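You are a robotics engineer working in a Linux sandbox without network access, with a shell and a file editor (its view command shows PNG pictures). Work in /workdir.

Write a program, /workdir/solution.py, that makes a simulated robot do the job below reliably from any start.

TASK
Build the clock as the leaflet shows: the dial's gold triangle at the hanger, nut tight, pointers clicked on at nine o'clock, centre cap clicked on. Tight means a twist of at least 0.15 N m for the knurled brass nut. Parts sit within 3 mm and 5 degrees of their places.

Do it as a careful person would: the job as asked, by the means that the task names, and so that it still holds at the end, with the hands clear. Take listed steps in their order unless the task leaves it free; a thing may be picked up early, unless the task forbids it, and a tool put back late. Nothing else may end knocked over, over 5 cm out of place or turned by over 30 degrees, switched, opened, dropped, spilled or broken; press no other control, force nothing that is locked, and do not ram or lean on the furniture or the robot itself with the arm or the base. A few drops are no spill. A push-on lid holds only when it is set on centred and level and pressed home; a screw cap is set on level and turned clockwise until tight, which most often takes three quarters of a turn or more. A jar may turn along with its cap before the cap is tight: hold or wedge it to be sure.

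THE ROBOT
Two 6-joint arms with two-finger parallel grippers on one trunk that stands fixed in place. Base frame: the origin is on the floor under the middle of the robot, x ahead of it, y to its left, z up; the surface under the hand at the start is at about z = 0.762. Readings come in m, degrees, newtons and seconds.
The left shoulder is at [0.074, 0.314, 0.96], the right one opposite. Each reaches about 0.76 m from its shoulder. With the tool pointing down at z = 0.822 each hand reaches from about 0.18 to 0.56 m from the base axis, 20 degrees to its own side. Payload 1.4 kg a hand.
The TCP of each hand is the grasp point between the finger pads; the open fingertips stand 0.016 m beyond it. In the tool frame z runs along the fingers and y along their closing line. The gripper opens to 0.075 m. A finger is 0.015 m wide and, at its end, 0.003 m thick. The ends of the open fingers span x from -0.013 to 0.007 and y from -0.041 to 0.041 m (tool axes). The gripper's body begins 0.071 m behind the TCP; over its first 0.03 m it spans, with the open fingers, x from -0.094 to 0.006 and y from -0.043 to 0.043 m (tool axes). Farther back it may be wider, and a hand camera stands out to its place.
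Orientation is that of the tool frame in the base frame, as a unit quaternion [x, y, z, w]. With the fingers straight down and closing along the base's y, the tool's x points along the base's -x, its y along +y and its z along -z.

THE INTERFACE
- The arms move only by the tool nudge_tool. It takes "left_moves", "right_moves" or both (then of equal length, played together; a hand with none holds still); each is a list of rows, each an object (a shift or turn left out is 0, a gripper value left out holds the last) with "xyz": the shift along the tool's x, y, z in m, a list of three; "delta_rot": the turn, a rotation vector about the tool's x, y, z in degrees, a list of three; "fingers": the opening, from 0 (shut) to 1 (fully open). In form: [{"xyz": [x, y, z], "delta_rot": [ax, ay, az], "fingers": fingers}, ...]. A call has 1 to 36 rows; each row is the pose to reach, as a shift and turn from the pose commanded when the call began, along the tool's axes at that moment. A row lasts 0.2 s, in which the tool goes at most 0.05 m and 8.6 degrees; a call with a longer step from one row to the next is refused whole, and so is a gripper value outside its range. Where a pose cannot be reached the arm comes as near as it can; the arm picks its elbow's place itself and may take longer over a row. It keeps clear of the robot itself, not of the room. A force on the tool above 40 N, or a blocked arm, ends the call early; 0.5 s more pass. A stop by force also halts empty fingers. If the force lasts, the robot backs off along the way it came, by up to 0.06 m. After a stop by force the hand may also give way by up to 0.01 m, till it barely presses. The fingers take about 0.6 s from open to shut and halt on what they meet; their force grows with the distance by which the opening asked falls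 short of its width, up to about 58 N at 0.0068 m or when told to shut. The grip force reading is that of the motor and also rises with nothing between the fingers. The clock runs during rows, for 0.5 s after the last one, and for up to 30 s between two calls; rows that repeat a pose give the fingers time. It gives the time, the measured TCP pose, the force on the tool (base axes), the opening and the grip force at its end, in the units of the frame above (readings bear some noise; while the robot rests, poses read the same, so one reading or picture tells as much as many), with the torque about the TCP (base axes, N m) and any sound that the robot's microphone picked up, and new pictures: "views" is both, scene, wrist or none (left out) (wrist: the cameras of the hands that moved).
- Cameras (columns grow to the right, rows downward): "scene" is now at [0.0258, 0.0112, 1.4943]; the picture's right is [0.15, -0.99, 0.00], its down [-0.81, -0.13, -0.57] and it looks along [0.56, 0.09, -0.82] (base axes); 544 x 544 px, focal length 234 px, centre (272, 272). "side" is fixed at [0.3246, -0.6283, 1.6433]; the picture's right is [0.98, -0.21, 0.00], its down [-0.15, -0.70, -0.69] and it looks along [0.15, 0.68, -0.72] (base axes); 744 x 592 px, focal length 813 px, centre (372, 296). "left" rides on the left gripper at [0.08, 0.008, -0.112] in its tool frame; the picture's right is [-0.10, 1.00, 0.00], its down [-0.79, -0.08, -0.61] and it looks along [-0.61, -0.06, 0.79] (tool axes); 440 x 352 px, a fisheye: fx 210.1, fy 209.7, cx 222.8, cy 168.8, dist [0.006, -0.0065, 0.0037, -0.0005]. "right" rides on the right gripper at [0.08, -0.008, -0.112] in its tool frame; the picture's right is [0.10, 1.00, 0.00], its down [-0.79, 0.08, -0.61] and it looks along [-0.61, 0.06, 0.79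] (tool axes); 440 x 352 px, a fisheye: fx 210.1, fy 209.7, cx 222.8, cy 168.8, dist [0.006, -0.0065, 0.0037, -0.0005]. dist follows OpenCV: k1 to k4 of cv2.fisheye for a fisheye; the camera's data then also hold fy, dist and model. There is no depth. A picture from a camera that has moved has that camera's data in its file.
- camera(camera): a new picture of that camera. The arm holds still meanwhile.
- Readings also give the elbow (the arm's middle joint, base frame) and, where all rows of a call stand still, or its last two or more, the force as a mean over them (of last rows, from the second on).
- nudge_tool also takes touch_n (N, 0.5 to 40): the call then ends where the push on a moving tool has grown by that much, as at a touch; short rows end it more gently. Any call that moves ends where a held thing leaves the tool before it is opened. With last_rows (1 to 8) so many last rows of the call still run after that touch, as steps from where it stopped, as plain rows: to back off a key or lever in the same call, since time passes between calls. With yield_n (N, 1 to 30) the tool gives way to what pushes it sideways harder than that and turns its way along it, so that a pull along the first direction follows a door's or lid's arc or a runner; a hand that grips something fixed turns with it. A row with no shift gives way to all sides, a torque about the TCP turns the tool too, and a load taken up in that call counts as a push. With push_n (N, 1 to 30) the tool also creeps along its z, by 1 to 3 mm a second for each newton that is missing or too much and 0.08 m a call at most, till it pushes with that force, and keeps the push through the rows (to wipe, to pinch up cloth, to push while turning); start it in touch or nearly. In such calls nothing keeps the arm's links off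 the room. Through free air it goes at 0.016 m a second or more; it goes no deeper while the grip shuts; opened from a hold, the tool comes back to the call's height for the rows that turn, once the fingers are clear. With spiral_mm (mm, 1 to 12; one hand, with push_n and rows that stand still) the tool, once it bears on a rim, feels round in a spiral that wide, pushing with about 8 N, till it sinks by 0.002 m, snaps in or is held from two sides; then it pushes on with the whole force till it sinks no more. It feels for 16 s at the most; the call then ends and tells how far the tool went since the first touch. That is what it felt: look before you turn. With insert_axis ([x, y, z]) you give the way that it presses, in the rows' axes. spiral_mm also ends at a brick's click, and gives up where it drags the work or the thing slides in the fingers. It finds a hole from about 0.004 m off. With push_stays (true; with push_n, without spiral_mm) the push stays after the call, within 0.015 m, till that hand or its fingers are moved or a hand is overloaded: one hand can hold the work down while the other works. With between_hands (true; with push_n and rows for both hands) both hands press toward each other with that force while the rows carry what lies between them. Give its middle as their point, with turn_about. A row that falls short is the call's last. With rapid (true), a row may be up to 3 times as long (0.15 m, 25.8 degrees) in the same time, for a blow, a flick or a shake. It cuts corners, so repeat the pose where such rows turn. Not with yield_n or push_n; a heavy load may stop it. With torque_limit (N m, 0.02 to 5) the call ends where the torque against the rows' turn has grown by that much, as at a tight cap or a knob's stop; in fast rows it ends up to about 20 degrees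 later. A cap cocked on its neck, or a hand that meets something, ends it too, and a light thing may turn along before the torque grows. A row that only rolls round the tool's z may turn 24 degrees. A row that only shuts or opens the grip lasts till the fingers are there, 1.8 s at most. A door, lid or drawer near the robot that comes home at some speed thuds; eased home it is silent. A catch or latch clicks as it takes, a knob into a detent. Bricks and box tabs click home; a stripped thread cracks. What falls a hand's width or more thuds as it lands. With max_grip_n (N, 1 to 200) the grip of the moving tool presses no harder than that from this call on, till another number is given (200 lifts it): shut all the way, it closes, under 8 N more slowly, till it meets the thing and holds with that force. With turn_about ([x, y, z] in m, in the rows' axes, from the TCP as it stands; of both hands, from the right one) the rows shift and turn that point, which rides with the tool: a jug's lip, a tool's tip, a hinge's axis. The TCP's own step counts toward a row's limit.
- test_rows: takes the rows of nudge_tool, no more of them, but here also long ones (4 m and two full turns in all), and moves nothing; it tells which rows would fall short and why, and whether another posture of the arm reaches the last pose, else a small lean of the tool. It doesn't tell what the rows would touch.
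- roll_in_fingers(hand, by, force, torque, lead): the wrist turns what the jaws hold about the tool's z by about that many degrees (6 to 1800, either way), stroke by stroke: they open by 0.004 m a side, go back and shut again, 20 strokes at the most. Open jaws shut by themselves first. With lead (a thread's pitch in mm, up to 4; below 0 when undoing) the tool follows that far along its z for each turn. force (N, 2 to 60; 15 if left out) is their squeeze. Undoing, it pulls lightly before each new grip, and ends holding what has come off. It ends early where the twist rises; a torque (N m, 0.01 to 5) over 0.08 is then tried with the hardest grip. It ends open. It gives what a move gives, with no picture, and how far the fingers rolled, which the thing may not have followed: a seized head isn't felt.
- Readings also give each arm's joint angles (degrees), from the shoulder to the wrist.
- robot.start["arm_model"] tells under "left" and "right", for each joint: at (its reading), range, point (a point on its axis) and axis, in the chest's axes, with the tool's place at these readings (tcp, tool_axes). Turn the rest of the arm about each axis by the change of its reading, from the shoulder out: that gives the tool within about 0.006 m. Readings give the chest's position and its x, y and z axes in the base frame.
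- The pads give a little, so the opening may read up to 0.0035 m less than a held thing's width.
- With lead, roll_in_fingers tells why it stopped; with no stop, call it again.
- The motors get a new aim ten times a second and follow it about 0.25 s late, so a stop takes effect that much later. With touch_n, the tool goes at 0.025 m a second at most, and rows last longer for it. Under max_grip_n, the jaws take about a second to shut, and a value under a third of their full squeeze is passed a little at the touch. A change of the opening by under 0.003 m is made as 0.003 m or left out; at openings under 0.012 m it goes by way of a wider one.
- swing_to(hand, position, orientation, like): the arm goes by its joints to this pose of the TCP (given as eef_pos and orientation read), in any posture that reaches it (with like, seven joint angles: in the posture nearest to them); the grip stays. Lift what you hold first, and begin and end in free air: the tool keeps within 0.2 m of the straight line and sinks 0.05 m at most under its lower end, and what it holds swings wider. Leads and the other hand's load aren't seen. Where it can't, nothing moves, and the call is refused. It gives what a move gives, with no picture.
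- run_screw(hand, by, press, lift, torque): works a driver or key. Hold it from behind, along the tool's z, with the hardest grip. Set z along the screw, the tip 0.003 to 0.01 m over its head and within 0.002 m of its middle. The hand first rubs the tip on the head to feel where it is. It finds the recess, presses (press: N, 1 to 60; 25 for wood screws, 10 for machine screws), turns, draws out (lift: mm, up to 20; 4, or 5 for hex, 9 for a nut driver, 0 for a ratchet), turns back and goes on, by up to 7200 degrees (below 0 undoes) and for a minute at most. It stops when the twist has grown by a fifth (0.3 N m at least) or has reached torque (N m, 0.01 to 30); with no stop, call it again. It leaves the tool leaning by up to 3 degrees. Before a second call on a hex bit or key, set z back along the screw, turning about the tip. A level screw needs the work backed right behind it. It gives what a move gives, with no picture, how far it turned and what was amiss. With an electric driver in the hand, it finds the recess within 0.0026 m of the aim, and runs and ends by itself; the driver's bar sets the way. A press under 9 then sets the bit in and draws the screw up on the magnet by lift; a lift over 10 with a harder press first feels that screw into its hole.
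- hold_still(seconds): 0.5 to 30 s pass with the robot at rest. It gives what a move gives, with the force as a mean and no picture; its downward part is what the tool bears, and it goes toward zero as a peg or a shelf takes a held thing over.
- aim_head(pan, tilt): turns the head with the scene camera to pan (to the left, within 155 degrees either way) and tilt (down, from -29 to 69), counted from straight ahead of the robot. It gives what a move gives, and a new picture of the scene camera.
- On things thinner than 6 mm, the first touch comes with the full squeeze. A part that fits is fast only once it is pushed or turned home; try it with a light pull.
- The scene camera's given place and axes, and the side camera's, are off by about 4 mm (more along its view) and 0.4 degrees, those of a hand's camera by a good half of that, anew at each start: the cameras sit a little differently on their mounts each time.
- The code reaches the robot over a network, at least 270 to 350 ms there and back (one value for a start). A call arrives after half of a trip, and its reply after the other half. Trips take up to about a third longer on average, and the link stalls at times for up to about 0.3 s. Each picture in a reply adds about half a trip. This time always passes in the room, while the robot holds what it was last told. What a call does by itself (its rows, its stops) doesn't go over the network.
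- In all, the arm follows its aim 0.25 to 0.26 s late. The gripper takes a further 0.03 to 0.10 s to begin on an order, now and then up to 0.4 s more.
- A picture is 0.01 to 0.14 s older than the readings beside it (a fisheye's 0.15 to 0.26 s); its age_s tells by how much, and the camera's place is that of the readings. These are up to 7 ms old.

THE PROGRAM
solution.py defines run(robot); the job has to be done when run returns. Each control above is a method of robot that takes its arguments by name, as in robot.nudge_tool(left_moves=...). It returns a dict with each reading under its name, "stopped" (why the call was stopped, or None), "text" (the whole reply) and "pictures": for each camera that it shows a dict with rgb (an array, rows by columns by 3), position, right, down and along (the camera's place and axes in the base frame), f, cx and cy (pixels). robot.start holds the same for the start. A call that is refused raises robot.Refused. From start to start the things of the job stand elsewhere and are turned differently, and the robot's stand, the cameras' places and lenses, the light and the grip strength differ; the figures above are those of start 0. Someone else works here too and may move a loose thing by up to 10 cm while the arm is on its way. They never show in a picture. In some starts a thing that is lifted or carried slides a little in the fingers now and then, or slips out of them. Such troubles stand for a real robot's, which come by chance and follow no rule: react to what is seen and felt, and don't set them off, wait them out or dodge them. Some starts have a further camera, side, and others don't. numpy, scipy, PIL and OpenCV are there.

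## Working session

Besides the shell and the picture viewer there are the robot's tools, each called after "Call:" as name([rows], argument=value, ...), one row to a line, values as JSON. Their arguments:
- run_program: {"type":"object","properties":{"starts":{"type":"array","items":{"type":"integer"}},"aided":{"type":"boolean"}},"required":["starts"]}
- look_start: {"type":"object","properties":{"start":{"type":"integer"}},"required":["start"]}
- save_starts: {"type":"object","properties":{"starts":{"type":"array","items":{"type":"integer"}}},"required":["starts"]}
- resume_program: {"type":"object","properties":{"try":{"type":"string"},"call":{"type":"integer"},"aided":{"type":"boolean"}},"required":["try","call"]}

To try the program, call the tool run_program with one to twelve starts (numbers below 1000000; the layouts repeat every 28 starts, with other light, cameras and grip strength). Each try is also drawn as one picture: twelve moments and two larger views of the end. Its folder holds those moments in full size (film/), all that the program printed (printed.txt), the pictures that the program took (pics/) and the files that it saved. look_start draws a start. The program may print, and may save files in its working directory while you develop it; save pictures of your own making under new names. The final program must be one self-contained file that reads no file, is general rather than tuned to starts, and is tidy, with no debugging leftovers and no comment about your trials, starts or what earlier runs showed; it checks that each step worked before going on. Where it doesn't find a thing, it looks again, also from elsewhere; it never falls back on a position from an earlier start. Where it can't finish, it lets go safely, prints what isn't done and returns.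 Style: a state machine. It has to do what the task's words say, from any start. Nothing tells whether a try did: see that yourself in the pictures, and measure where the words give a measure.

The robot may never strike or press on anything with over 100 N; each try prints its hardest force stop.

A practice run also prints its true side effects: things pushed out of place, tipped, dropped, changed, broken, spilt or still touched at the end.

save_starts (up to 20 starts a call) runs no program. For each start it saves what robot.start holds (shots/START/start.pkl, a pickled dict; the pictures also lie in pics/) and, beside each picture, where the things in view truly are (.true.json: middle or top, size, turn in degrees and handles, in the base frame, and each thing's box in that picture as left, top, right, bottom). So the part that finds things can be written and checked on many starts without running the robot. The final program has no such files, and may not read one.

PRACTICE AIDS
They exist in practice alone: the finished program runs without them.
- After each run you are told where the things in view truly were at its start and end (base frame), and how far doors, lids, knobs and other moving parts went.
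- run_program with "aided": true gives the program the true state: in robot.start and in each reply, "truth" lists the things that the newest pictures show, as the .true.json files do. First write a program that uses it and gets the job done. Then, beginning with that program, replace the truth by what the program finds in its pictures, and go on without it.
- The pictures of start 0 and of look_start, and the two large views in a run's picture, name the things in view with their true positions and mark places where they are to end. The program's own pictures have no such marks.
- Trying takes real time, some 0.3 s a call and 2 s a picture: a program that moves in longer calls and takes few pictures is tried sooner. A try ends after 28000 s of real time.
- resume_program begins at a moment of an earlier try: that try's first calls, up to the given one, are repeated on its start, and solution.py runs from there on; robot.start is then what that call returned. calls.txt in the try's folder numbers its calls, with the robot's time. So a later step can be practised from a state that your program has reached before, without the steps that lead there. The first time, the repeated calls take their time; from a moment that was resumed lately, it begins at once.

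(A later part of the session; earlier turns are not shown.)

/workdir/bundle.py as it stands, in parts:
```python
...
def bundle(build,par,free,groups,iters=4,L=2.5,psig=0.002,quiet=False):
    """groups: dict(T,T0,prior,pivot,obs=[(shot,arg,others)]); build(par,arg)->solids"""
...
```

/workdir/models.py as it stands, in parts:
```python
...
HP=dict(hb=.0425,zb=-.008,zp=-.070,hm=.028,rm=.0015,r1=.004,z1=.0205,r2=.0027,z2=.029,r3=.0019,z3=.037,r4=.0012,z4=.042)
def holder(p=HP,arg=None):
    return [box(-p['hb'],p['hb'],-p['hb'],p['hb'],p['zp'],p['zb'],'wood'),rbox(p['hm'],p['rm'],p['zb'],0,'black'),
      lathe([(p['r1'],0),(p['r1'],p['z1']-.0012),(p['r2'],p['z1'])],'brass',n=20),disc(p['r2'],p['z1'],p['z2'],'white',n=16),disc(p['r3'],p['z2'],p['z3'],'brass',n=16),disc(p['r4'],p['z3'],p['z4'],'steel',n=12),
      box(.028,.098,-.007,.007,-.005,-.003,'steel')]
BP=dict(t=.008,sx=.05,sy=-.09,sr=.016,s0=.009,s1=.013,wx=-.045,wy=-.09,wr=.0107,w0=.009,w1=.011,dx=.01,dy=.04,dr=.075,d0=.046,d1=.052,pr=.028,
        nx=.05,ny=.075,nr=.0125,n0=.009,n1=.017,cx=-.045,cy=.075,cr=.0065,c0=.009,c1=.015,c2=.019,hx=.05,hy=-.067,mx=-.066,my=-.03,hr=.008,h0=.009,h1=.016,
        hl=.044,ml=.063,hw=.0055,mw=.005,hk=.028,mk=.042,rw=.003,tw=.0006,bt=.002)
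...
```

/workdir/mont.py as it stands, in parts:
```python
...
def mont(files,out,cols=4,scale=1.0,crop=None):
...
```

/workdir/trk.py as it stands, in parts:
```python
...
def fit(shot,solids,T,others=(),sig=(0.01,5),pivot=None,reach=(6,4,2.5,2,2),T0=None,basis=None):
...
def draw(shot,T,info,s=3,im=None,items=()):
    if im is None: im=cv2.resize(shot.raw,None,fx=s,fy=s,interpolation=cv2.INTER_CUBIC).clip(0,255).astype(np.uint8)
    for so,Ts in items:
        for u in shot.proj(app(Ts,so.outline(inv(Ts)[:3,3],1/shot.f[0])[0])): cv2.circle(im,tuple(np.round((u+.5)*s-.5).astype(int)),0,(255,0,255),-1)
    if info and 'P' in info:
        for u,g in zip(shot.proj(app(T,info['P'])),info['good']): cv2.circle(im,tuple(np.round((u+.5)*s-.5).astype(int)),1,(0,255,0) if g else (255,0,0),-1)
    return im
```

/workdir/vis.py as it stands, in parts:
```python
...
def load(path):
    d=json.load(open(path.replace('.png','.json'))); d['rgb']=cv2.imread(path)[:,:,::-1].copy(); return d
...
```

```bash
cd /workdir; cat trk.py models.py
```

```text
import numpy as np, cv2
from scipy.spatial import ConvexHull
from scipy.ndimage import map_coordinates, gaussian_filter1d
from kin import rv2m,m2rv,Rz
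from vis import View,load
def frame(p=(0,0,0),R=None):
    T=np.eye(4); T[:3,3]=p
    if R is not None: T[:3,:3]=R
    return T
def inv(T): return frame(-T[:3,:3].T@T[:3,3],T[:3,:3].T)
def app(T,P): return np.asarray(P)@T[:3,:3].T+T[:3,3]
def unit(v): return v/np.maximum(np.linalg.norm(v,axis=-1,keepdims=True),1e-12)
class Solid:
    def __init__(s,pts,mat,name=''):
        pts=np.asarray(pts,float); h=ConvexHull(pts); s.pts=pts; s.mat=mat; s.name=name; s.mid=pts.mean(0); s.size=np.linalg.norm(pts-s.mid,axis=1).max()
        eq,idx=np.unique(np.round(h.equations,7),axis=0,return_inverse=True); s.planes=eq
        E=[(*np.delete(h.simplices[i],k),idx[i],idx[j]) for i in range(len(idx)) for k,j in enumerate(h.neighbors[i]) if j>i and idx[i]!=idx[j]]
        E=np.array(E); s.a,s.b,s.faces=pts[E[:,0]],pts[E[:,1]],E[:,2:]
    def outline(s,eye,step):
        seen=s.planes[:,:3]@eye+s.planes[:,3]>0
        k=seen[s.faces[:,0]]!=seen[s.faces[:,1]]; a,b=s.a[k],s.b[k]
        if not len(a): return np.zeros((0,3)),np.zeros((0,3))
        n=np.cross(a-eye,b-eye); m=unit(n); m*=np.sign(np.sum(m*(a-s.mid),1))[:,None]
        ang=np.arctan2(np.linalg.norm(n,axis=1),np.sum((a-eye)*(b-eye),1)); cum=np.r_[0,np.cumsum(ang)]
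        t=np.arange(step/2,cum[-1],step); i=np.searchsorted(cum,t)-1; f=(t-cum[i])/ang[i]
        da,db=np.linalg.norm(a-eye,axis=1)[i],np.linalg.norm(b-eye,axis=1)[i]
        f=f*da/(f*da+(1-f)*db)
        return a[i]+(b[i]-a[i])*f[:,None],m[i]
    def hit(s,eye,d):
        out=np.full(len(d),np.inf); c=s.mid-eye
        near=np.linalg.norm(np.cross(d,c),axis=1)<s.size
        den=d[near]@s.planes[:,:3].T; num=-(s.planes[:,:3]@eye+s.planes[:,3])
        with np.errstate(divide='ignore',invalid='ignore'): t=num/den
        t0=np.where(den<0,t,0).max(1); t1=np.where(den>=0,t,np.inf).min(1)
        out[near]=np.where((t0<t1)&(t0>0),t0,np.inf); return out
def box(x0,x1,y0,y1,z0,z1,mat,name=''): return Solid([(x,y,z) for x in(x0,x1) for y in(y0,y1) for z in(z0,z1)],mat,name)
def lathe(prof,mat,at=(0,0),n=40,name=''):
    a=np.arange(n)*2*np.pi/n; k=2/(1+np.cos(np.pi/n))
    return Solid([(at[0]+k*r*np.cos(t),at[1]+k*r*np.sin(t),z) for r,z in prof for t in a],mat,name)
def disc(r,z0,z1,mat,at=(0,0),n=40,name=''): return lathe([(r,z0),(r,z1)],mat,at,n,name)
COL=dict(wood=(1,.79,.5),table=(1,1,1),steel=(1,1,1),white=(1,1,1),brass=(1,.68,.12),teal=(.15,.6,.72),black=(0,0,0),grip=(0,0,0))
MATS=list(COL)
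def contrast(a,b):
    ca,cb=np.array(COL[a],float),np.array(COL[b],float)
    if np.allclose(ca,cb): return np.zeros(3)
    if not ca.any(): return -unit(cb)
    if not cb.any(): return unit(ca)
    cb=unit(cb); return unit(ca-(ca@cb)*cb)
CON=np.array([[contrast(a,b) for b in MATS] for a in MATS])
def cast(items,d):
    """items: (solid, T solid->camera). returns index of the first solid on each ray (-1 none), distance"""
    D=np.array([s.hit(inv(T)[:3,3],d@T[:3,:3]) for s,T in items]); i=D.argmin(0); t=D.min(0)
    return np.where(np.isfinite(t),i,-1),t
class Shot(View):
    def __init__(s,pic):
        View.__init__(s,pic); s.raw=s.rgb
        g=s.rgb[285:345,170:270].reshape(-1,3).mean(0) if s.k is not None else np.median(s.rgb.reshape(-1,3),0)
        s.rgb=s.rgb*(g.mean()/g).astype(np.float32); s.T=frame(s.p,s.R)
    def inside(s,uv,m=4):
        h,w=s.rgb.shape[:2]; ok=(uv[...,0]>m)&(uv[...,0]<w-1-m)&(uv[...,1]>m)&(uv[...,1]<h-1-m)
        return ok&(np.linalg.norm(uv-s.c,axis=-1)<222-m) if s.k is not None else ok
    def at(s,uv):
        uv=uv.astype(np.float32); sh=uv.shape[:-1]; u=uv.reshape(-1,sh[-1],2)
        return cv2.remap(s.rgb,u[...,0],u[...,1],cv2.INTER_LINEAR,borderMode=cv2.BORDER_REPLICATE).reshape(*sh,3)
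def samples(shot,solids,T,others,step=2.0,gap=2.0):
    eye=inv(T)[:3,3]; items=[(s,T) for s in solids]+list(others); mats=np.array([MATS.index(s.mat) for s,_ in items]+[MATS.index('table')])
    P,M,own=[],[],[]
    for i,s in enumerate(solids):
        p,m=s.outline(eye,step/shot.f[0]*(1 if s.size<0.04 else 1.5)); P.append(p);M.append(m);own.append(np.full(len(p),i))
    P,M,own=np.vstack(P),np.vstack(M),np.concatenate(own)
    X=app(T,P); ok=shot.inside(shot.proj(X)); P,M,own,X=P[ok],M[ok],own[ok],X[ok]
    d,m=unit(X),M@T[:3,:3].T; px=1/shot.f[0]; n=len(P)
    if n==0: return P,M,np.zeros((0,3)),own
    hit=cast(items,unit(np.vstack([d+m*px*k for k in(-0.3,-gap,0.4,gap)])))[0].reshape(4,n); mt=mats[hit]
    W=CON[mats[own],mt[2]]
    ok=(hit[0]==own)&(mt[1]==mats[own])&(mt[2]==mt[3])&W.any(1)&(mt[2]!=MATS.index('grip'))
    return P[ok],M[ok],W[ok],own[ok]
def normals(shot,T,P,M):
    X=app(T,P); m=M@T[:3,:3].T; uv=shot.proj(X); t=unit(shot.proj(X+1e-4*np.cross(unit(X),m))-uv); n=np.c_[-t[:,1],t[:,0]]
    return X,uv,n*np.sign(np.sum(n*(shot.proj(X+1e-4*m)-uv),1))[:,None]
def edges(shot,uv,n,W,L):
    ts=np.arange(-L-2,L+2.01,0.5); tan=np.c_[-n[:,1],n[:,0]]
    f=sum(np.einsum('ntc,nc->nt',shot.at(uv[:,None]+n[:,None]*ts[None,:,None]+k*tan[:,None]),W) for k in(-.7,0,.7))/3
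    g=-gaussian_filter1d(f,1.3,axis=1,order=1,mode='nearest')*2
    sc=g*np.exp(-0.5*(ts/(1.5*L))**2); sc[:,:3]=sc[:,-3:]=-1e9
    i=sc.argmax(1); r=np.arange(len(i))
    for _ in range(2): i=np.clip(i+(g[r,i+1]>g[r,i]).astype(int)-(g[r,i-1]>g[r,i]),2,len(ts)-3)
    a,b,c=g[r,i-1],g[r,i],g[r,i+1]; peak=(b>=a)&(b>=c)
    return ts[i]+0.25*np.clip((a-c)/np.minimum(a-2*b+c,-1e-6),-1,1),np.where(peak,b,0)
def nudge(T,x,pivot): R=rv2m(x[3:]); return frame(pivot+x[:3]-R@pivot,R)@T
def coarse(shot,solids,T,others,deg,pivot):
    P,M,W,_=samples(shot,solids,T,others,step=4); X,uv,n=normals(shot,T,P,M)
    if len(P)<10: return T
    sm=cv2.GaussianBlur(shot.rgb,(0,0),1.5); h,w=sm.shape[:2]; best=(-1e9,None)
    ax=unit(X.mean(0)); k=int(deg*3.7/2); sh=np.mgrid[-k:k+1,-k:k+1].reshape(2,-1).T*2.0
    for roll in np.radians(np.arange(-deg,deg+.1,deg/3)):
      for sc in (0.94,1,1.06):
        T1=nudge(T,np.r_[X.mean(0)*(sc-1),ax*roll],np.zeros(3)); u=shot.proj(app(T1,P))
        def look(k): q=(u+k*n)[None]+sh[:,None]; q=q.astype(np.float32); return cv2.remap(sm,q[...,0],q[...,1],cv2.INTER_LINEAR,borderMode=cv2.BORDER_REPLICATE)
        v=np.tanh(np.einsum('snc,nc->sn',look(-2)-look(2),W)/15).mean(1); i=v.argmax()
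        if v[i]>best[0]:
            c=u.mean(0); best=(v[i],nudge(T1,np.r_[0,0,0,np.cross(shot.ray(c),shot.ray(c+sh[i]))],np.zeros(3)))
    return best[1]
def fit(shot,solids,T,others=(),sig=(0.01,5),pivot=None,reach=(6,4,2.5,2,2),T0=None,basis=None):
    T0=T if T0 is None else T0; pivot=T[:3,3] if pivot is None else pivot
    prior=np.diag(1/np.r_[[sig[0]]*3,[np.radians(sig[1])]*3]**2) if basis is None else basis
    for L in reach:
        P,M,W,own=samples(shot,solids,T,others)
        if len(P)<8: return T,dict(share=0,rms=9,n=len(P))
        X,uv,n=normals(shot,T,P,M); off,st=edges(shot,uv,n,W,L); goal=uv+n*off[:,None]
        w0=np.clip((st-1.5)/4,0,1)
        for it,c in enumerate((L,L/2,max(L/3,.8),max(L/4,.8))):
            X=app(T,P); uv=shot.proj(X); r=np.sum((goal-uv)*n,1)
            G=np.stack([np.sum((shot.proj(X+1e-5*e)-uv)*n,1) for e in np.eye(3)],1)/1e-5
            J=np.c_[G,np.cross(X-pivot,G)]; w=w0/(1+(r/c)**2)**2/0.5**2
            D=T@inv(T0); x0=np.r_[app(D,pivot)-pivot,m2rv(D[:3,:3])]
            H=J.T@(J*w[:,None])+prior
            T=nudge(T,np.linalg.solve(H,J.T@(w*r)-prior@x0),pivot)
    r=np.sum((goal-shot.proj(app(T,P)))*n,1); good=(np.abs(r)<1)&(w0>.3)
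    return T,dict(share=good.mean(),rms=np.sqrt(np.mean(r[good]**2)) if good.any() else 9,n=len(P),P=P,r=r,good=good,own=own,goal=goal,nrm=n,cov=np.linalg.inv(H),M=M,st=st)
def draw(shot,T,info,s=3,im=None,items=()):
    if im is None: im=cv2.resize(shot.raw,None,fx=s,fy=s,interpolation=cv2.INTER_CUBIC).clip(0,255).astype(np.uint8)
    for so,Ts in items:
        for u in shot.proj(app(Ts,so.outline(inv(Ts)[:3,3],1/shot.f[0])[0])): cv2.circle(im,tuple(np.round((u+.5)*s-.5).astype(int)),0,(255,0,255),-1)
    if info and 'P' in info:
        for u,g in zip(shot.proj(app(T,info['P'])),info['good']): cv2.circle(im,tuple(np.round((u+.5)*s-.5).astype(int)),1,(0,255,0) if g else (255,0,0),-1)
    return im
from trk import *
from functools import lru_cache
@lru_cache(None)
def gripper(w):
    out=[]
    for s in (1,-1):
        f=lambda pts:[(x,s*(w/2+y),z) for x,y,z in pts]
        mid=[(.006,0,-.0104),(.006,.0075,-.0104),(-.0269,.0004,-.0104),(-.0269,.004,-.0104)]
        out.append(Solid(f([(x,y,.016) for x in(.006,-.0063) for y in(.00015,.00277)]+mid),'grip'))
        out.append(Solid(f(mid+[(.009,.0208,-.05),(.009,.004,-.05),(-.05,.004,-.05),(-.05,.012,-.05)]),'grip'))
    return out+[box(-.094,.010,-w/2-.032,w/2+.032,-.07,-.048,'grip'),box(-.094,.012,-.055,.055,-.13,-.06,'grip')]
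def rbox(h,r,z0,z1,mat):
    a=np.radians([0,45,90]); pts=[]
    for sx in(1,-1):
        for sy in(1,-1):
            for t in a:
                for rr,z in((r,z0),(r,z1-r),(r*.707,z1-r*.293),(0,z1)): pts.append((sx*(h-r+rr*np.cos(t)),sy*(h-r+rr*np.sin(t)),z))
    return Solid(pts,mat)
HP=dict(hb=.0425,zb=-.008,zp=-.070,hm=.028,rm=.0015,r1=.004,z1=.0205,r2=.0027,z2=.029,r3=.0019,z3=.037,r4=.0012,z4=.042)
def holder(p=HP,arg=None):
    return [box(-p['hb'],p['hb'],-p['hb'],p['hb'],p['zp'],p['zb'],'wood'),rbox(p['hm'],p['rm'],p['zb'],0,'black'),
      lathe([(p['r1'],0),(p['r1'],p['z1']-.0012),(p['r2'],p['z1'])],'brass',n=20),disc(p['r2'],p['z1'],p['z2'],'white',n=16),disc(p['r3'],p['z2'],p['z3'],'brass',n=16),disc(p['r4'],p['z3'],p['z4'],'steel',n=12),
      box(.028,.098,-.007,.007,-.005,-.003,'steel')]
BP=dict(t=.008,sx=.05,sy=-.09,sr=.016,s0=.009,s1=.013,wx=-.045,wy=-.09,wr=.0107,w0=.009,w1=.011,dx=.01,dy=.04,dr=.075,d0=.046,d1=.052,pr=.028,
        nx=.05,ny=.075,nr=.0125,n0=.009,n1=.017,cx=-.045,cy=.075,cr=.0065,c0=.009,c1=.015,c2=.019,hx=.05,hy=-.067,mx=-.066,my=-.03,hr=.008,h0=.009,h1=.016,
        hl=.044,ml=.063,hw=.0055,mw=.005,hk=.028,mk=.042,rw=.003,tw=.0006,bt=.002)
def board(p): return box(-.1,.1,-.12,.12,-p['t'],0,'wood')
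def dboard(p=BP,arg=None):
    return [board(p),disc(p['sr'],p['s0'],p['s1'],'black',(p['sx'],p['sy'])),disc(p['wr'],p['w0'],p['w1'],'brass',(p['wx'],p['wy'])),disc(p['dr'],p['d0'],p['d1'],'teal',(p['dx'],p['dy']),n=90),disc(p['pr'],0,p['d0'],'wood',(p['dx'],p['dy']))]
def blade(p,c,at,d):
    d=np.array(d,float); e=np.array([-d[1],d[0]])
    return Solid([(*(at+d*l+e*s*w),z) for l,w in((.006,p['rw']),(p[c+'k'],p[c+'w']),(p[c+'l'],p['tw'])) for s in(1,-1) for z in(p['h0'],p['h0']+p['bt'])],'black')
def hboard(p=BP,arg=None):
    H=np.array([p['hx'],p['hy']]);M=np.array([p['mx'],p['my']]); k=p['c2']-p['c1']
    return [board(p),disc(p['nr'],p['n0'],p['n1'],'brass',(p['nx'],p['ny'])),lathe([(p['cr'],p['c0'])]+[(p['cr']*np.cos(a),p['c1']+k*np.sin(a)) for a in np.radians([0,25,50,75,89])],'brass',(p['cx'],p['cy']),24),
      disc(p['hr'],p['h0'],p['h1'],'black',H),blade(p,'h',H,(0,1)),disc(p['hr'],p['h0'],p['h1'],'black',M),blade(p,'m',M,(1,0))]
def tool_cam(shot,r,h):
    """calibrated camera->tool from an open-finger picture"""
    from kin import pose
    T0=inv(shot.T)@frame(*pose(r,h)); g=gripper(r[h+'_gripper_width']); pr=np.diag(1/np.r_[[.003]*3,[np.radians(.23)]*3]**2)
    T,i=fit(shot,g[:4],T0,[(s,T0) for s in g[4:]],basis=pr,pivot=np.zeros(3),reach=(10,7,4,3,2,2)); return inv(T),i
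```

```bash
cd /workdir; cat bundle.py t2.py t1.py solution.py mont.py; ls runs; ls runs/008_start2 runs/008_start2/pics | head -80
```

```text
from trk import *
from scipy.spatial import cKDTree
def dist_to(shot,solid,T,goal):
    P,M=solid.outline(inv(T)[:3,3],0.5/shot.f[0]); X,uv,n=normals(shot,T,P,M)
    i=cKDTree(uv).query(goal)[1]; return np.sum((goal-uv[i])*n[i],1)
def bundle(build,par,free,groups,iters=4,L=2.5,psig=0.002,quiet=False):
    """groups: dict(T,T0,prior,pivot,obs=[(shot,arg,others)]); build(par,arg)->solids"""
    par0=dict(par)
    for it in range(iters):
        Hs=np.eye(len(free))/psig**2; gs=np.array([par0[k]-par[k] for k in free])/psig**2; keep=[]; R2=[]
        cache={}
        def B(p,arg,key):
            kk=(key,repr(arg))
            if kk not in cache: cache[kk]=build(p,arg)
            return cache[kk]
        for g in groups:
            T=g['T']; piv=g['pivot']; D=T@inv(g['T0']); x0=np.r_[app(D,piv)-piv,m2rv(D[:3,:3])]
            Hp=g['prior'].copy(); gp=-g['prior']@x0; Hx=np.zeros((6,len(free)))
            for shot,arg,others in g['obs']:
                so=B(par,arg,None); P,M,W,own=samples(shot,so,T,others)
                X,uv,n=normals(shot,T,P,M); off,st=edges(shot,uv,n,W,L); goal=uv+n*off[:,None]; r=off
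                w=np.clip((st-1.5)/4,0,1)/(1+(r/max(.7,L/2/(it+1)))**2)**2/0.5**2
                G=np.stack([np.sum((shot.proj(X+1e-5*e)-uv)*n,1) for e in np.eye(3)],1)/1e-5; J=np.c_[G,np.cross(X-piv,G)]
                Jg=np.zeros((len(r),len(free)))
                base={i:dist_to(shot,so[i],T,uv[own==i]) for i in np.unique(own)}
                for j,k in enumerate(free):
                    s2=B({**par,k:par[k]+1e-4},arg,k)
                    for i in base:
                        if s2[i].pts.shape!=so[i].pts.shape or not np.allclose(s2[i].pts,so[i].pts,atol=1e-7): Jg[own==i,j]=-(dist_to(shot,s2[i],T,uv[own==i])-base[i])/1e-4
                Jg=np.clip(Jg,-8000,8000)
                Hp+=J.T@(J*w[:,None]); gp+=J.T@(w*r); Hx+=J.T@(Jg*w[:,None]); Hs+=Jg.T@(Jg*w[:,None]); gs+=Jg.T@(w*r); R2+=list(r[(np.abs(r)<1.5)&(st>3)])
            Hi=np.linalg.inv(Hp); Hs-=Hx.T@Hi@Hx; gs-=Hx.T@Hi@gp; keep.append((Hi,gp,Hx))
        d=np.linalg.solve(Hs,gs)
        for k,v in zip(free,d): par[k]+=v
        for g,(Hi,gp,Hx) in zip(groups,keep): g['T']=nudge(g['T'],Hi@(gp-Hx@d),g['pivot'])
        print('it',it,'rms',np.std(R2).round(3),len(R2))
    sd=np.sqrt(np.diag(np.linalg.inv(Hs)))
    print(' '.join(f'{k}={par[k]*1e3:.2f}({s*1e3:.2f})' for k,s in zip(free,sd)))
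    return par
from bundle import *
from models import *
from kin import *
from mont import mont
import pickle,sys,time
np.set_printoptions(precision=1,suppress=True,linewidth=170)
G={'holder':[],'dboard':[],'hboard':[]}; ims=[]
def truthT(r,st,tag,sy):
    T={t['name']:t for t in st}; T.update({t['name']:t for t in r['truth']})
    if tag=='holder': return frame([.53,sy,.818])
    n,off=('black rubber spacer',(.05,-.09,0)) if tag=='dboard' else ('knurled brass nut',(.05,.075,0))
    n2,off2=('brass washer',(-.045,-.09,0)) if tag=='dboard' else ('brass centre cap',(-.045,.075,0))
    R=Rz(T[n]['yaw']+90); c=np.array(T[n]['centre'])-R@off; c[2]=.748; return frame(c,R)
out=[]
for run,sy in (('008_start2',.01),('008_start3',.06),('008_start26',.06)):
    L=pickle.load(open(f'runs/{run}/log.pkl','rb'))
    import json; st=json.load(open(f"shots/{run.split('start')[1]}/pics/000_side.true.json"))['things']
    for h in ('left','right'):
        r=[r for r in L if r['tag']=='fing' and h in r['pictures']][0]; Ttc,i=tool_cam(Shot(r['pictures'][h]),r,h)
        for r in L:
            if r['tag'] in G and h in r['pictures']:
                sh=Shot(r['pictures'][h]); Tt=frame(*pose(r,h)); To=truthT(r,st,r['tag'],sy); T0=inv(Tt@Ttc)@To
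                so={'holder':holder,'dboard':dboard,'hboard':hboard}[r['tag']](); oth=[(s,inv(Ttc)) for s in gripper(.075)]
                tcp=inv(Ttc)[:3,3]; t=time.time()
                T=coarse(sh,so,T0,oth,8,tcp); T,i=fit(sh,so,T,oth,sig=(.02,8),pivot=tcp)
                E=To@inv(T)@inv(Ttc)
                print(run[4:],h[0],r['tag'],'%.2f %.2f'%(i['share'],i['rms']),'dp',(E[:3,3]-Tt[:3,3])*1e3,'dR tool',np.degrees(m2rv(Tt[:3,:3].T@E[:3,:3])),'q',joints(r,h),'dq',joints(r,h)-r['qc'][h],'%.2fs'%(time.time()-t))
                out.append(dict(run=run,h=h,tag=r['tag'],sh=sh,T=T,oth=oth,info=i,tcp=tcp,Tt=Tt,E=E,q=joints(r,h),qc=r['qc'][h],t=r['clock']))
pickle.dump(out,open('v/fits.pkl','wb'))
mont([draw(o['sh'],o['T'],o['info'],2) for o in out if o['run']=='008_start2'][1::4],'v/a.png',2)
from bundle import *
from kin import *
from mont import mont
import pickle
np.set_printoptions(precision=2,suppress=True,linewidth=170)
def fingers(p,arg):
    w,m=arg; out=[]
    for s,c in ((m,'A'),(-m,'B')):
        f=lambda pts:[(x,s*(w/2+y),z) for x,y,z in pts]
        mid=[(.006,0,p['zk'+c]),(.006,p['tk'+c],p['zk'+c]),(p['xc'],p['yc'],p['zk'+c]),(p['xc'],.004,p['zk'+c])]
        out.append(Solid(f([(.006,p['y0'],.016),(.006,p['t0'],.016),(p['xb'],p['y0'],.016),(p['xb'],p['t0'],.016)]+mid),'grip'))
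        out.append(Solid(f(mid+[(p['xd'],p['t3'+c],-.05),(p['xd'],.004,-.05),(p['xe'],p['ye'],-.05),(p['xe'],.012,-.05)]),'grip'))
    return out
par=dict(xb=-.006,xc=-.026,xd=.006,xe=-.05,zkA=-.011,zkB=-.011,t0=.0026,tkA=.0075,tkB=.0075,t3A=.022,t3B=.022,ye=0.001,y0=0.,yc=0.)
BODY=[box(-.094,.008,-.085,.085,-.1,-.048,'grip')]
groups=[]
for run in ('008_start2','008_start3','008_start26'):
    L=pickle.load(open(f'runs/{run}/log.pkl','rb'))
    for h in ('left','right'):
        rs=[r for r in L if r['tag']=='fing' and h in r['pictures']]
        Ts=[inv(frame(*pose(r,h)))@Shot(r['pictures'][h]).T for r in L if h in r['pictures']]
        Ttc=frame([.08,.008 if h=='left' else -.008,-.112],Rot.from_matrix([t[:3,:3] for t in Ts]).mean().as_matrix())
        T0=inv(Ttc); T=T0; pr=np.diag(1/np.r_[[.0023]*3,[np.radians(.23)]*3]**2)
        obs=[(Shot(r['pictures'][h]),(r[h+'_gripper_width'],1 if h=='left' else -1),[(BODY[0],T0)]) for r in rs]
        T,i=fit(obs[0][0],fingers(par,obs[0][1]),T,obs[0][2],basis=pr,pivot=np.zeros(3),reach=(9,6,4,3))
        groups.append(dict(T=T,T0=T0,prior=pr,pivot=np.zeros(3),obs=obs))
bundle(fingers,par,[k for k in par],groups,iters=8,psig=.003)
for g in groups:
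    print((inv(g['T'])[:3,3]-inv(g['T0'])[:3,3])*1e3,np.degrees(m2rv((g['T']@inv(g['T0']))[:3,:3])),end=' | ')
    for sh,w,o in g['obs'][:3]:
        T,i=fit(sh,fingers(par,w),g['T'],o,basis=g['prior'],pivot=np.zeros(3),T0=g['T0'],reach=(2,2)); tip=[.003,0,.012]
        print((app(inv(g['T'])@T,tip)-tip)*1e3,round(i['share'],2),round(i['rms'],2),end=' ')
    print()
pickle.dump([inv(g['T']) for g in groups],open('v/ttc.pkl','wb'))
import sys; sys.path.insert(0,'/workdir')
from ex import *
def run(robot):
    x=X(robot)
    try: body(x,robot)
    finally: x.save()
def hv(az): return np.array([np.cos(np.radians(az)),np.sin(np.radians(az)),0])
def body(x,robot):
    T={t['name'].split()[-2][:3]+t['name'].split()[-1][:3]:np.array(t['centre']) for t in robot.start['truth']}
    def rad(h,p): return np.degrees(np.arctan2(p[1]-(0.3 if h=='left' else -0.3),p[0]-0.06))
    def shot(h,p,daz,tilt,tag,**k):
        p=np.array(p,float)
        try: x.go(h,p,lean(rad(h,p)+daz,tilt),**k)
        except AssertionError: print('skip',tag,daz,tilt); return
        x.play(h,[x.cmd[h]]*2,views='wrist',tag=tag)
    for h,s in (('left',1),('right',-1)):
        x.swing(h,[0.30,s*0.17,0.90],lean(-s*25,-15)); x.rec(robot.hold_still(seconds=1),'h')
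        x.go(h,[0.27,s*0.17,0.82],lean(-s*25,-25))
        for f in (1,0.6,0.3,0.0): x.play(h,[x.cmd[h]]*6,fingers=f,views='wrist',tag='fing')
        x.go(h,[0.36,s*0.25,0.92],lean(0,20),fingers=1)
    y=robot.start['left_eef_pos'][1]
    sy={0:0.16,9:-0.04}.get(-1,0.06)
    for t in robot.start['truth']:
        if t['name']=='gold bottle lid': sy=t['centre'][1]+0.661
    S=np.array([0.53,sy,0]); print('S',S)
    up=np.array([0,0,1.])
    shot('left',T['rubspa']*.5+T['brawas']*.5+0.13*up,0,20,'dboard')
    shot('left',T['rubspa']+0.06*up,20,30,'dboard')
    shot('left',T['brawas']+0.06*up,10,30,'dboard')
    shot('left',T['brawas']+0.08*up,-20,15,'dboard')
    shot('left',T['clodia']+0.05*up,0,25,'dboard')
    shot('left',T['clodia']+0.05*up+[0.03,0,0],20,35,'dboard')
    shot('left',T['rubspa']*.5+T['brawas']*.5+0.15*up,0,25,'dboard')
    for daz,tilt,dz in ((0,35,0.90),(30,35,0.885),(-30,35,0.885),(0,35,0.885),(0,45,0.885),(0,25,0.885)):
        shot('left',S+dz*up,daz,tilt,'holder')
    x.go('left',[0.36,0.3,0.92],lean(0,20))
    shot('right',T['branut']*.5+T['minpoi']*.5+0.12*up,0,20,'hboard')
    for n in ('branut','houpoi','minpoi','cencap'):
        shot('right',T[n]+0.035*up,15,35,'hboard')
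    shot('right',T['cencap']+0.035*up,0,20,'hboard')
    shot('right',T['minpoi']+0.035*up+[0.02,0,0],0,15,'hboard')
    shot('right',T['houpoi']+0.035*up+[0.03,0,0],30,45,'hboard')
    shot('right',T['cencap']+0.15*up,0,35,'hboard')
    for daz,tilt,dz in ((0,45,0.90),(20,45,0.885),(-20,45,0.885),(0,38,0.885)):
        shot('right',S+dz*up,daz,tilt,'holder')
import sys
from PIL import Image, ImageDraw
def mont(files,out,cols=4,scale=1.0,crop=None):
    ims=[]
    for f in files:
        im=Image.open(f).convert('RGB') if isinstance(f,str) else Image.fromarray(f)
        if crop: im=im.crop(crop)
        if scale!=1: im=im.resize((int(im.width*scale),int(im.height*scale)),Image.BICUBIC)
        if isinstance(f,str): ImageDraw.Draw(im).text((2,2),'/'.join(f.split('/')[-3::2]),fill=(255,255,0))
        ims.append(im)
    w=max(i.width for i in ims);h=max(i.height for i in ims)
    W=Image.new('RGB',(w*min(cols,len(ims)),h*((len(ims)+cols-1)//cols)))
    for i,m in enumerate(ims): W.paste(m,((i%cols)*w,(i//cols)*h))
    W.save(out)
if __name__=='__main__':
    crop=None if sys.argv[3]=='-' else tuple(map(int,sys.argv[3].split(',')))
    mont(sys.argv[4:],'v/m.png',int(sys.argv[1]),float(sys.argv[2]),crop)
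003_start11
004_start11
005_start11
006_start13
007_start13
008_start2
008_start26
008_start3
runs/008_start2:
calls.txt
film
film.png
log.pkl
pics
printed.txt
solution.py

runs/008_start2/pics:
000_left.json
000_left.png
000_right.json
000_right.png
000_scene.json
000_scene.png
000_side.json
000_side.png
005_left.json
005_left.png
006_left.json
006_left.png
007_left.json
007_left.png
009_left.json
009_left.png
016_right.json
016_right.png
017_right.json
017_right.png
018_right.json
018_right.png
020_right.json
020_right.png
024_left.json
024_left.png
027_left.json
027_left.png
029_left.json
029_left.png
032_left.json
032_left.png
034_left.json
034_left.png
037_left.json
037_left.png
039_left.json
039_left.png
042_left.json
042_left.png
044_left.json
044_left.png
047_left.json
047_left.png
049_left.json
049_left.png
052_left.json
052_left.png
054_left.json
054_left.png
058_right.json
058_right.png
061_right.json
061_right.png
063_right.json
063_right.png
066_right.json
066_right.png
068_right.json
068_right.png
071_right.json
071_right.png
073_right.json
073_right.png
076_right.json
076_right.png
078_right.json
078_right.png
081_right.json
081_right.png
```

View /workdir/start0/pics/000_side.png

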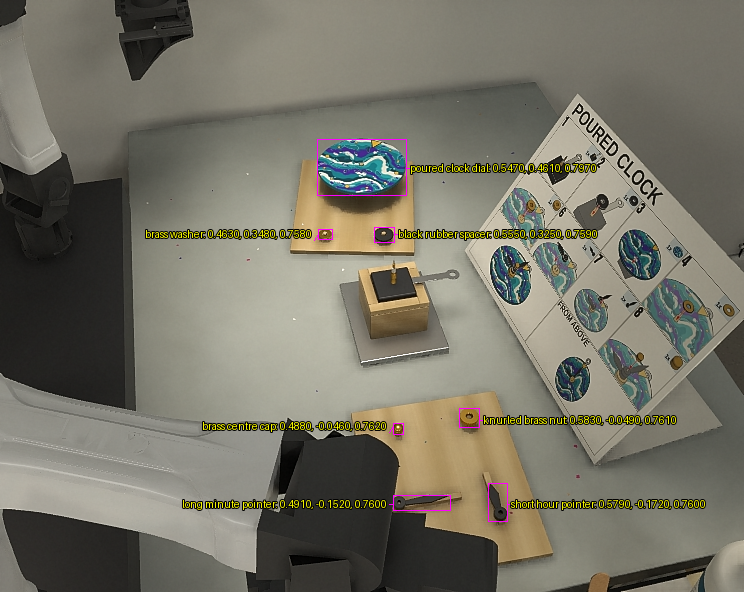

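View /workdir/start0/pics/000_scene.png

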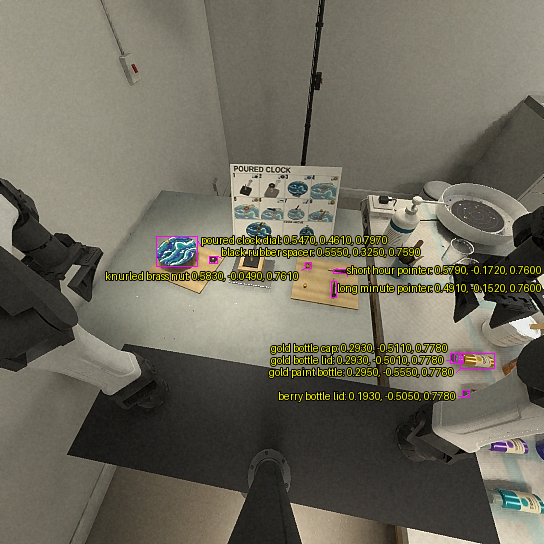

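```bash
cd /workdir; cat > t3.py <<'EOF'
from bundle import *
from models import *
from kin import *
from mont import mont
import pickle,sys,time
F=pickle.load(open('v/fits.pkl','rb'))
for i,o in enumerate(F): print(i,o['run'][4:],o['h'][0],o['tag'],'%.2f %.2f %d'%(o['info']['share'],o['info']['rms'],o['info']['n']),end=' | ')
EOF
python3 t3.py; cat shots/0/pics/000_side.true.json | head -c 2500
```

```text
0 start2 l dboard 0.82 0.47 254 | 1 start2 l dboard 0.86 0.35 230 | 2 start2 l dboard 0.82 0.35 304 | 3 start2 l dboard 0.79 0.43 270 | 4 start2 l dboard 0.82 0.47 294 | 5 start2 l dboard 0.75 0.34 199 | 6 start2 l dboard 0.75 0.46 260 | 7 start2 l holder 0.90 0.39 244 | 8 start2 l holder 0.90 0.44 247 | 9 start2 l holder 0.84 0.45 256 | 10 start2 l holder 0.85 0.41 290 | 11 start2 l holder 0.78 0.38 242 | 12 start2 l holder 0.88 0.37 262 | 13 start2 r hboard 0.97 0.34 269 | 14 start2 r hboard 0.88 0.31 283 | 15 start2 r hboard 0.91 0.36 380 | 16 start2 r hboard 0.97 0.31 345 | 17 start2 r hboard 0.94 0.35 340 | 18 start2 r hboard 0.97 0.32 380 | 19 start2 r hboard 0.97 0.35 399 | 20 start2 r hboard 0.90 0.39 353 | 21 start2 r hboard 0.94 0.34 223 | 22 start2 r holder 0.89 0.44 230 | 23 start2 r holder 0.85 0.40 248 | 24 start2 r holder 0.87 0.44 217 | 25 start2 r holder 0.89 0.41 245 | 26 start3 l dboard 0.79 0.43 233 | 27 start3 l dboard 0.80 0.37 220 | 28 start3 l dboard 0.76 0.43 304 | 29 start3 l dboard 0.73 0.38 287 | 30 start3 l dboard 0.77 0.49 287 | 31 start3 l dboard 0.69 0.31 155 | 32 start3 l dboard 0.79 0.46 238 | 33 start3 l holder 0.89 0.43 225 | 34 start3 l holder 0.91 0.44 230 | 35 start3 l holder 0.86 0.45 259 | 36 start3 l holder 0.84 0.47 267 | 37 start3 l holder 0.79 0.46 226 | 38 start3 l holder 0.90 0.41 250 | 39 start3 r hboard 0.97 0.34 313 |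 40 start3 r hboard 0.86 0.33 313 | 41 start3 r hboard 0.75 0.36 415 | 42 start3 r hboard 0.84 0.27 359 | 43 start3 r hboard 0.52 0.41 347 | 44 start3 r hboard 0.44 0.37 360 | 45 start3 r hboard 0.46 0.36 373 | 46 start3 r hboard 0.62 0.36 293 | 47 start3 r hboard 0.57 0.43 289 | 48 start3 r holder 0.90 0.42 256 | 49 start3 r holder 0.88 0.43 227 | 50 start3 r holder 0.88 0.46 248 | 51 start3 r holder 0.92 0.39 271 | 52 start26 l dboard 0.79 0.43 246 | 53 start26 l dboard 0.87 0.33 228 | 54 start26 l dboard 0.80 0.39 300 | 55 start26 l dboard 0.79 0.38 295 | 56 start26 l dboard 0.81 0.47 295 | 57 start26 l dboard 0.74 0.34 179 | 58 start26 l dboard 0.77 0.47 250 | 59 start26 l holder 0.90 0.43 237 | 60 start26 l holder 0.88 0.38 232 | 61 start26 l holder 0.89 0.41 251 | 62 start26 l holder 0.85 0.46 273 | 63 start26 l holder 0.89 0.47 240 | 64 start26 l holder 0.91 0.40 259 | 65 start26 r hboard 0.97 0.34 275 | 66 start26 r hboard 0.87 0.31 276 | 67 start26 r hboard 0.77 0.35 402 | 68 start26 r hboard 0.88 0.29 363 | 69 start26 r hboard 0.82 0.30 334 | 70 start26 r hboard 0.87 0.35 365 | 71 start26 r hboard 0.88 0.31 363 | 72 start26 r hboard 0.76 0.32 326 | 73 start26 r hboard 0.78 0.26 229 | 74 start26 r holder 0.88 0.41 238 | 75 start26 r holder 0.83 0.45 248 | 76 start26 r holder 0.85 0.49 246 | 77 start26 r holder 0.89 0.38 256 | {"time_s": 0.0, "things": [{"name": "black rubber spacer", "centre": [0.555, 0.325, 0.759], "size": [0.032, 0.032, 0.004], "yaw": -104.0, "tilt": 0, "foot_top_z": [0.757, 0.761], "box": [374, 227, 394, 242]}, {"name": "poured clock dial", "centre": [0.547, 0.461, 0.797], "size": [0.15, 0.15, 0.006], "yaw": -34.0, "tilt": 0, "foot_top_z": [0.794, 0.8], "box": [317, 139, 406, 195]}, {"name": "brass washer", "centre": [0.463, 0.348, 0.758], "size":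 [0.021, 0.022, 0.002], "yaw": -104.0, "tilt": 0, "foot_top_z": [0.757, 0.759], "box": [318, 229, 332, 239]}, {"name": "knurled brass nut", "centre": [0.583, -0.049, 0.761], "size": [0.025, 0.025, 0.008], "yaw": -92.0, "tilt": 0, "foot_top_z": [0.757, 0.765], "box": [459, 408, 479, 427]}, {"name": "short hour pointer", "centre": [0.579, -0.172, 0.76], "size": [0.052, 0.016, 0.007], "yaw": -92.0, "tilt": 0, "foot_top_z": [0.757, 0.764], "box": [488, 483, 507, 521]}, {"name": "long minute pointer", "centre": [0.491, -0.152, 0.76], "size": [0.016, 0.071, 0.007], "yaw": -92.0, "tilt": 0, "foot_top_z": [0.757, 0.764], "box": [393, 495, 450, 510]}, {"name": "brass centre cap", "centre": [0.488, -0.046, 0.762], "size": [0.013, 0.013, 0.01], "yaw": -92.0, "tilt": 0, "foot_top_z": [0.757, 0.767], "box": [393, 423, 403, 434]}, {"name": "gold bottle lid", "centre": [0.293, -0.501, 0.778], "handles": [[0.293, -0.5, 0.792]], "moves": "turns", "axis": [-1.0, -0.04, 0.0], "pivot": [0.293, -0.503, 0.764], "now": 0.0, "shut_open": [0.0, 150.0]}, {"name": "gold bottle cap", "centre": [0.293, -0.511, 0.778], "size": [0.026, 0.026, 0.015], "yaw": 2.0, "tilt": 90, "foot_top_z": [0.765, 0.791]}, {"name": "berry bottle lid", "centre": [0.193, -0.505, 0.778], "handles": [[0.192, -0.504, 0.792]], "moves": "turns", "axis": [-0.99, -0.11, 0.0], "pivot": [0.193, -0.508, 0.764], "now": 0.0, "shut_open": [0.0, 150.0]}, {"name": "berry bottle cap", "centre": [0.194, -0.515, 0.778], "size": [0.026, 0.026, 0.015], "yaw": 6.0, "tilt": 90, "foot_top_z": [0.765, 0.791]}, {"name": "gold paint bottle", "centre": [0.295, -0.555, 0.778], "size": [0.033, 0.033, 0.096], "yaw": 2.0, "tilt": 90, "foot_top_z": [0.761, 0.795]}, {"name": "copper jar cap", "centre": [0.14, -0.514, 0.787], "size": [0.042, 0.042, 0.015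], "yaw": 2.0, "tilt": 90, "foot_top_z": [0.766, 0.808]}, {"name": "berry paint bottle", "centre": [0.199, -0.558, 0.778], "size": [0.033, 0.033, 0.096], "yaw": 6.0, "tilt": 90, "foot_top_z": [0.761, 0.795]}, {"name": "copper paint jar", "centre": [0.
```

```bash
cd /workdir; cat > t3.py <<'EOF'
from bundle import *
from models import *
from kin import *
from mont import mont
import pickle,sys,time
F=pickle.load(open('v/fits.pkl','rb'))
pr=np.diag(1/np.r_[[.03]*3,[np.radians(8)]*3]**2)
def groups(idx): return [dict(T=F[i]['T'],T0=F[i]['T'],prior=pr,pivot=F[i]['tcp'],obs=[(F[i]['sh'],None,F[i]['oth'])]) for i in idx]
ims=[]
hp=dict(HP); g=groups([i for i,o in enumerate(F) if o['tag']=='holder'][::2])
bundle(holder,hp,[k for k in hp if k not in('hm',)],g,iters=5)
for k in (0,3,7):
    sh=g[k]['obs'][0][0]; T,i=fit(sh,holder(hp),g[k]['T'],g[k]['obs'][0][2],reach=(2,2)); ims.append(draw(sh,T,i,3)[:760,300:1050]); print(i['share'],i['rms'])
bp=dict(BP); g=groups([i for i,o in enumerate(F) if o['tag']=='dboard'])
bundle(dboard,bp,'t sx sy sr s0 s1 wx wy wr w0 w1 dx dy dr d0 d1 pr'.split(),g,iters=5)
g=groups(list(range(13,22))+[39,40,65,66])
bundle(hboard,bp,'nx ny nr n0 n1 cx cy cr c0 c1 c2 hx hy mx my hr h0 h1 hl ml hw mw hk mk rw tw bt'.split(),g,iters=5)
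mont(ims,'v/a.png',3)
pickle.dump((hp,bp),open('v/geo.pkl','wb'))
EOF
time python3 t3.py
```

```text
it 0 rms 0.54 3402
it 1 rms 0.336 3501
it 2 rms 0.317 3549
it 3 rms 0.312 3553
it 4 rms 0.304 3530
hb=41.00(0.05) zb=-7.01(0.05) zp=-66.10(0.15) rm=4.43(0.08) r1=3.94(0.03) z1=20.38(0.12) r2=2.48(0.15) z2=28.78(0.11) r3=1.72(0.04) z3=34.60(0.14) r4=0.34(1.33) z4=43.18(1.15)
0.9541666666666667 0.2864129122885888
0.9553571428571429 0.20634611439814138
0.9563492063492064 0.30074798213094195
it 0 rms 0.52 4527
it 1 rms 0.441 4636
it 2 rms 0.433 4699
it 3 rms 0.428 4683
it 4 rms 0.427 4687
t=9.06(0.31) sx=49.29(0.15) sy=-90.05(0.05) sr=15.73(0.05) s0=8.45(0.16) s1=12.18(0.14) wx=-46.73(0.14) wy=-90.16(0.07) wr=11.06(0.06) w0=8.01(0.21) w1=10.06(0.19) dx=9.67(0.19) dy=41.07(0.13) dr=75.30(0.09) d0=46.03(0.14) d1=51.04(0.16) pr=28.00(2.00)
it 0 rms 0.474 4070
it 1 rms 0.222 4076
it 2 rms 0.21 4076
it 3 rms 0.206 4070
it 4 rms 0.211 4067
nx=49.89(0.15) ny=75.17(0.10) nr=12.16(0.05) n0=8.85(0.13) n1=16.28(0.12) cx=-45.63(0.09) cy=75.25(0.10) cr=6.32(0.04) c0=8.73(0.11) c1=15.42(0.23) c2=18.76(0.17) hx=50.14(0.14) hy=-66.26(0.07) mx=-66.58(0.09) my=-30.13(0.07) hr=7.83(0.03) h0=8.50(0.09) h1=14.90(0.10) hl=43.78(0.14) ml=62.90(0.23) hw=6.75(0.07) mw=4.86(0.04) hk=26.67(0.20) mk=39.65(0.25) rw=2.86(0.06) tw=-0.01(0.09) bt=2.52(0.07)
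real	0m9.511s
user	0m8.890s
sys	0m0.617s
```

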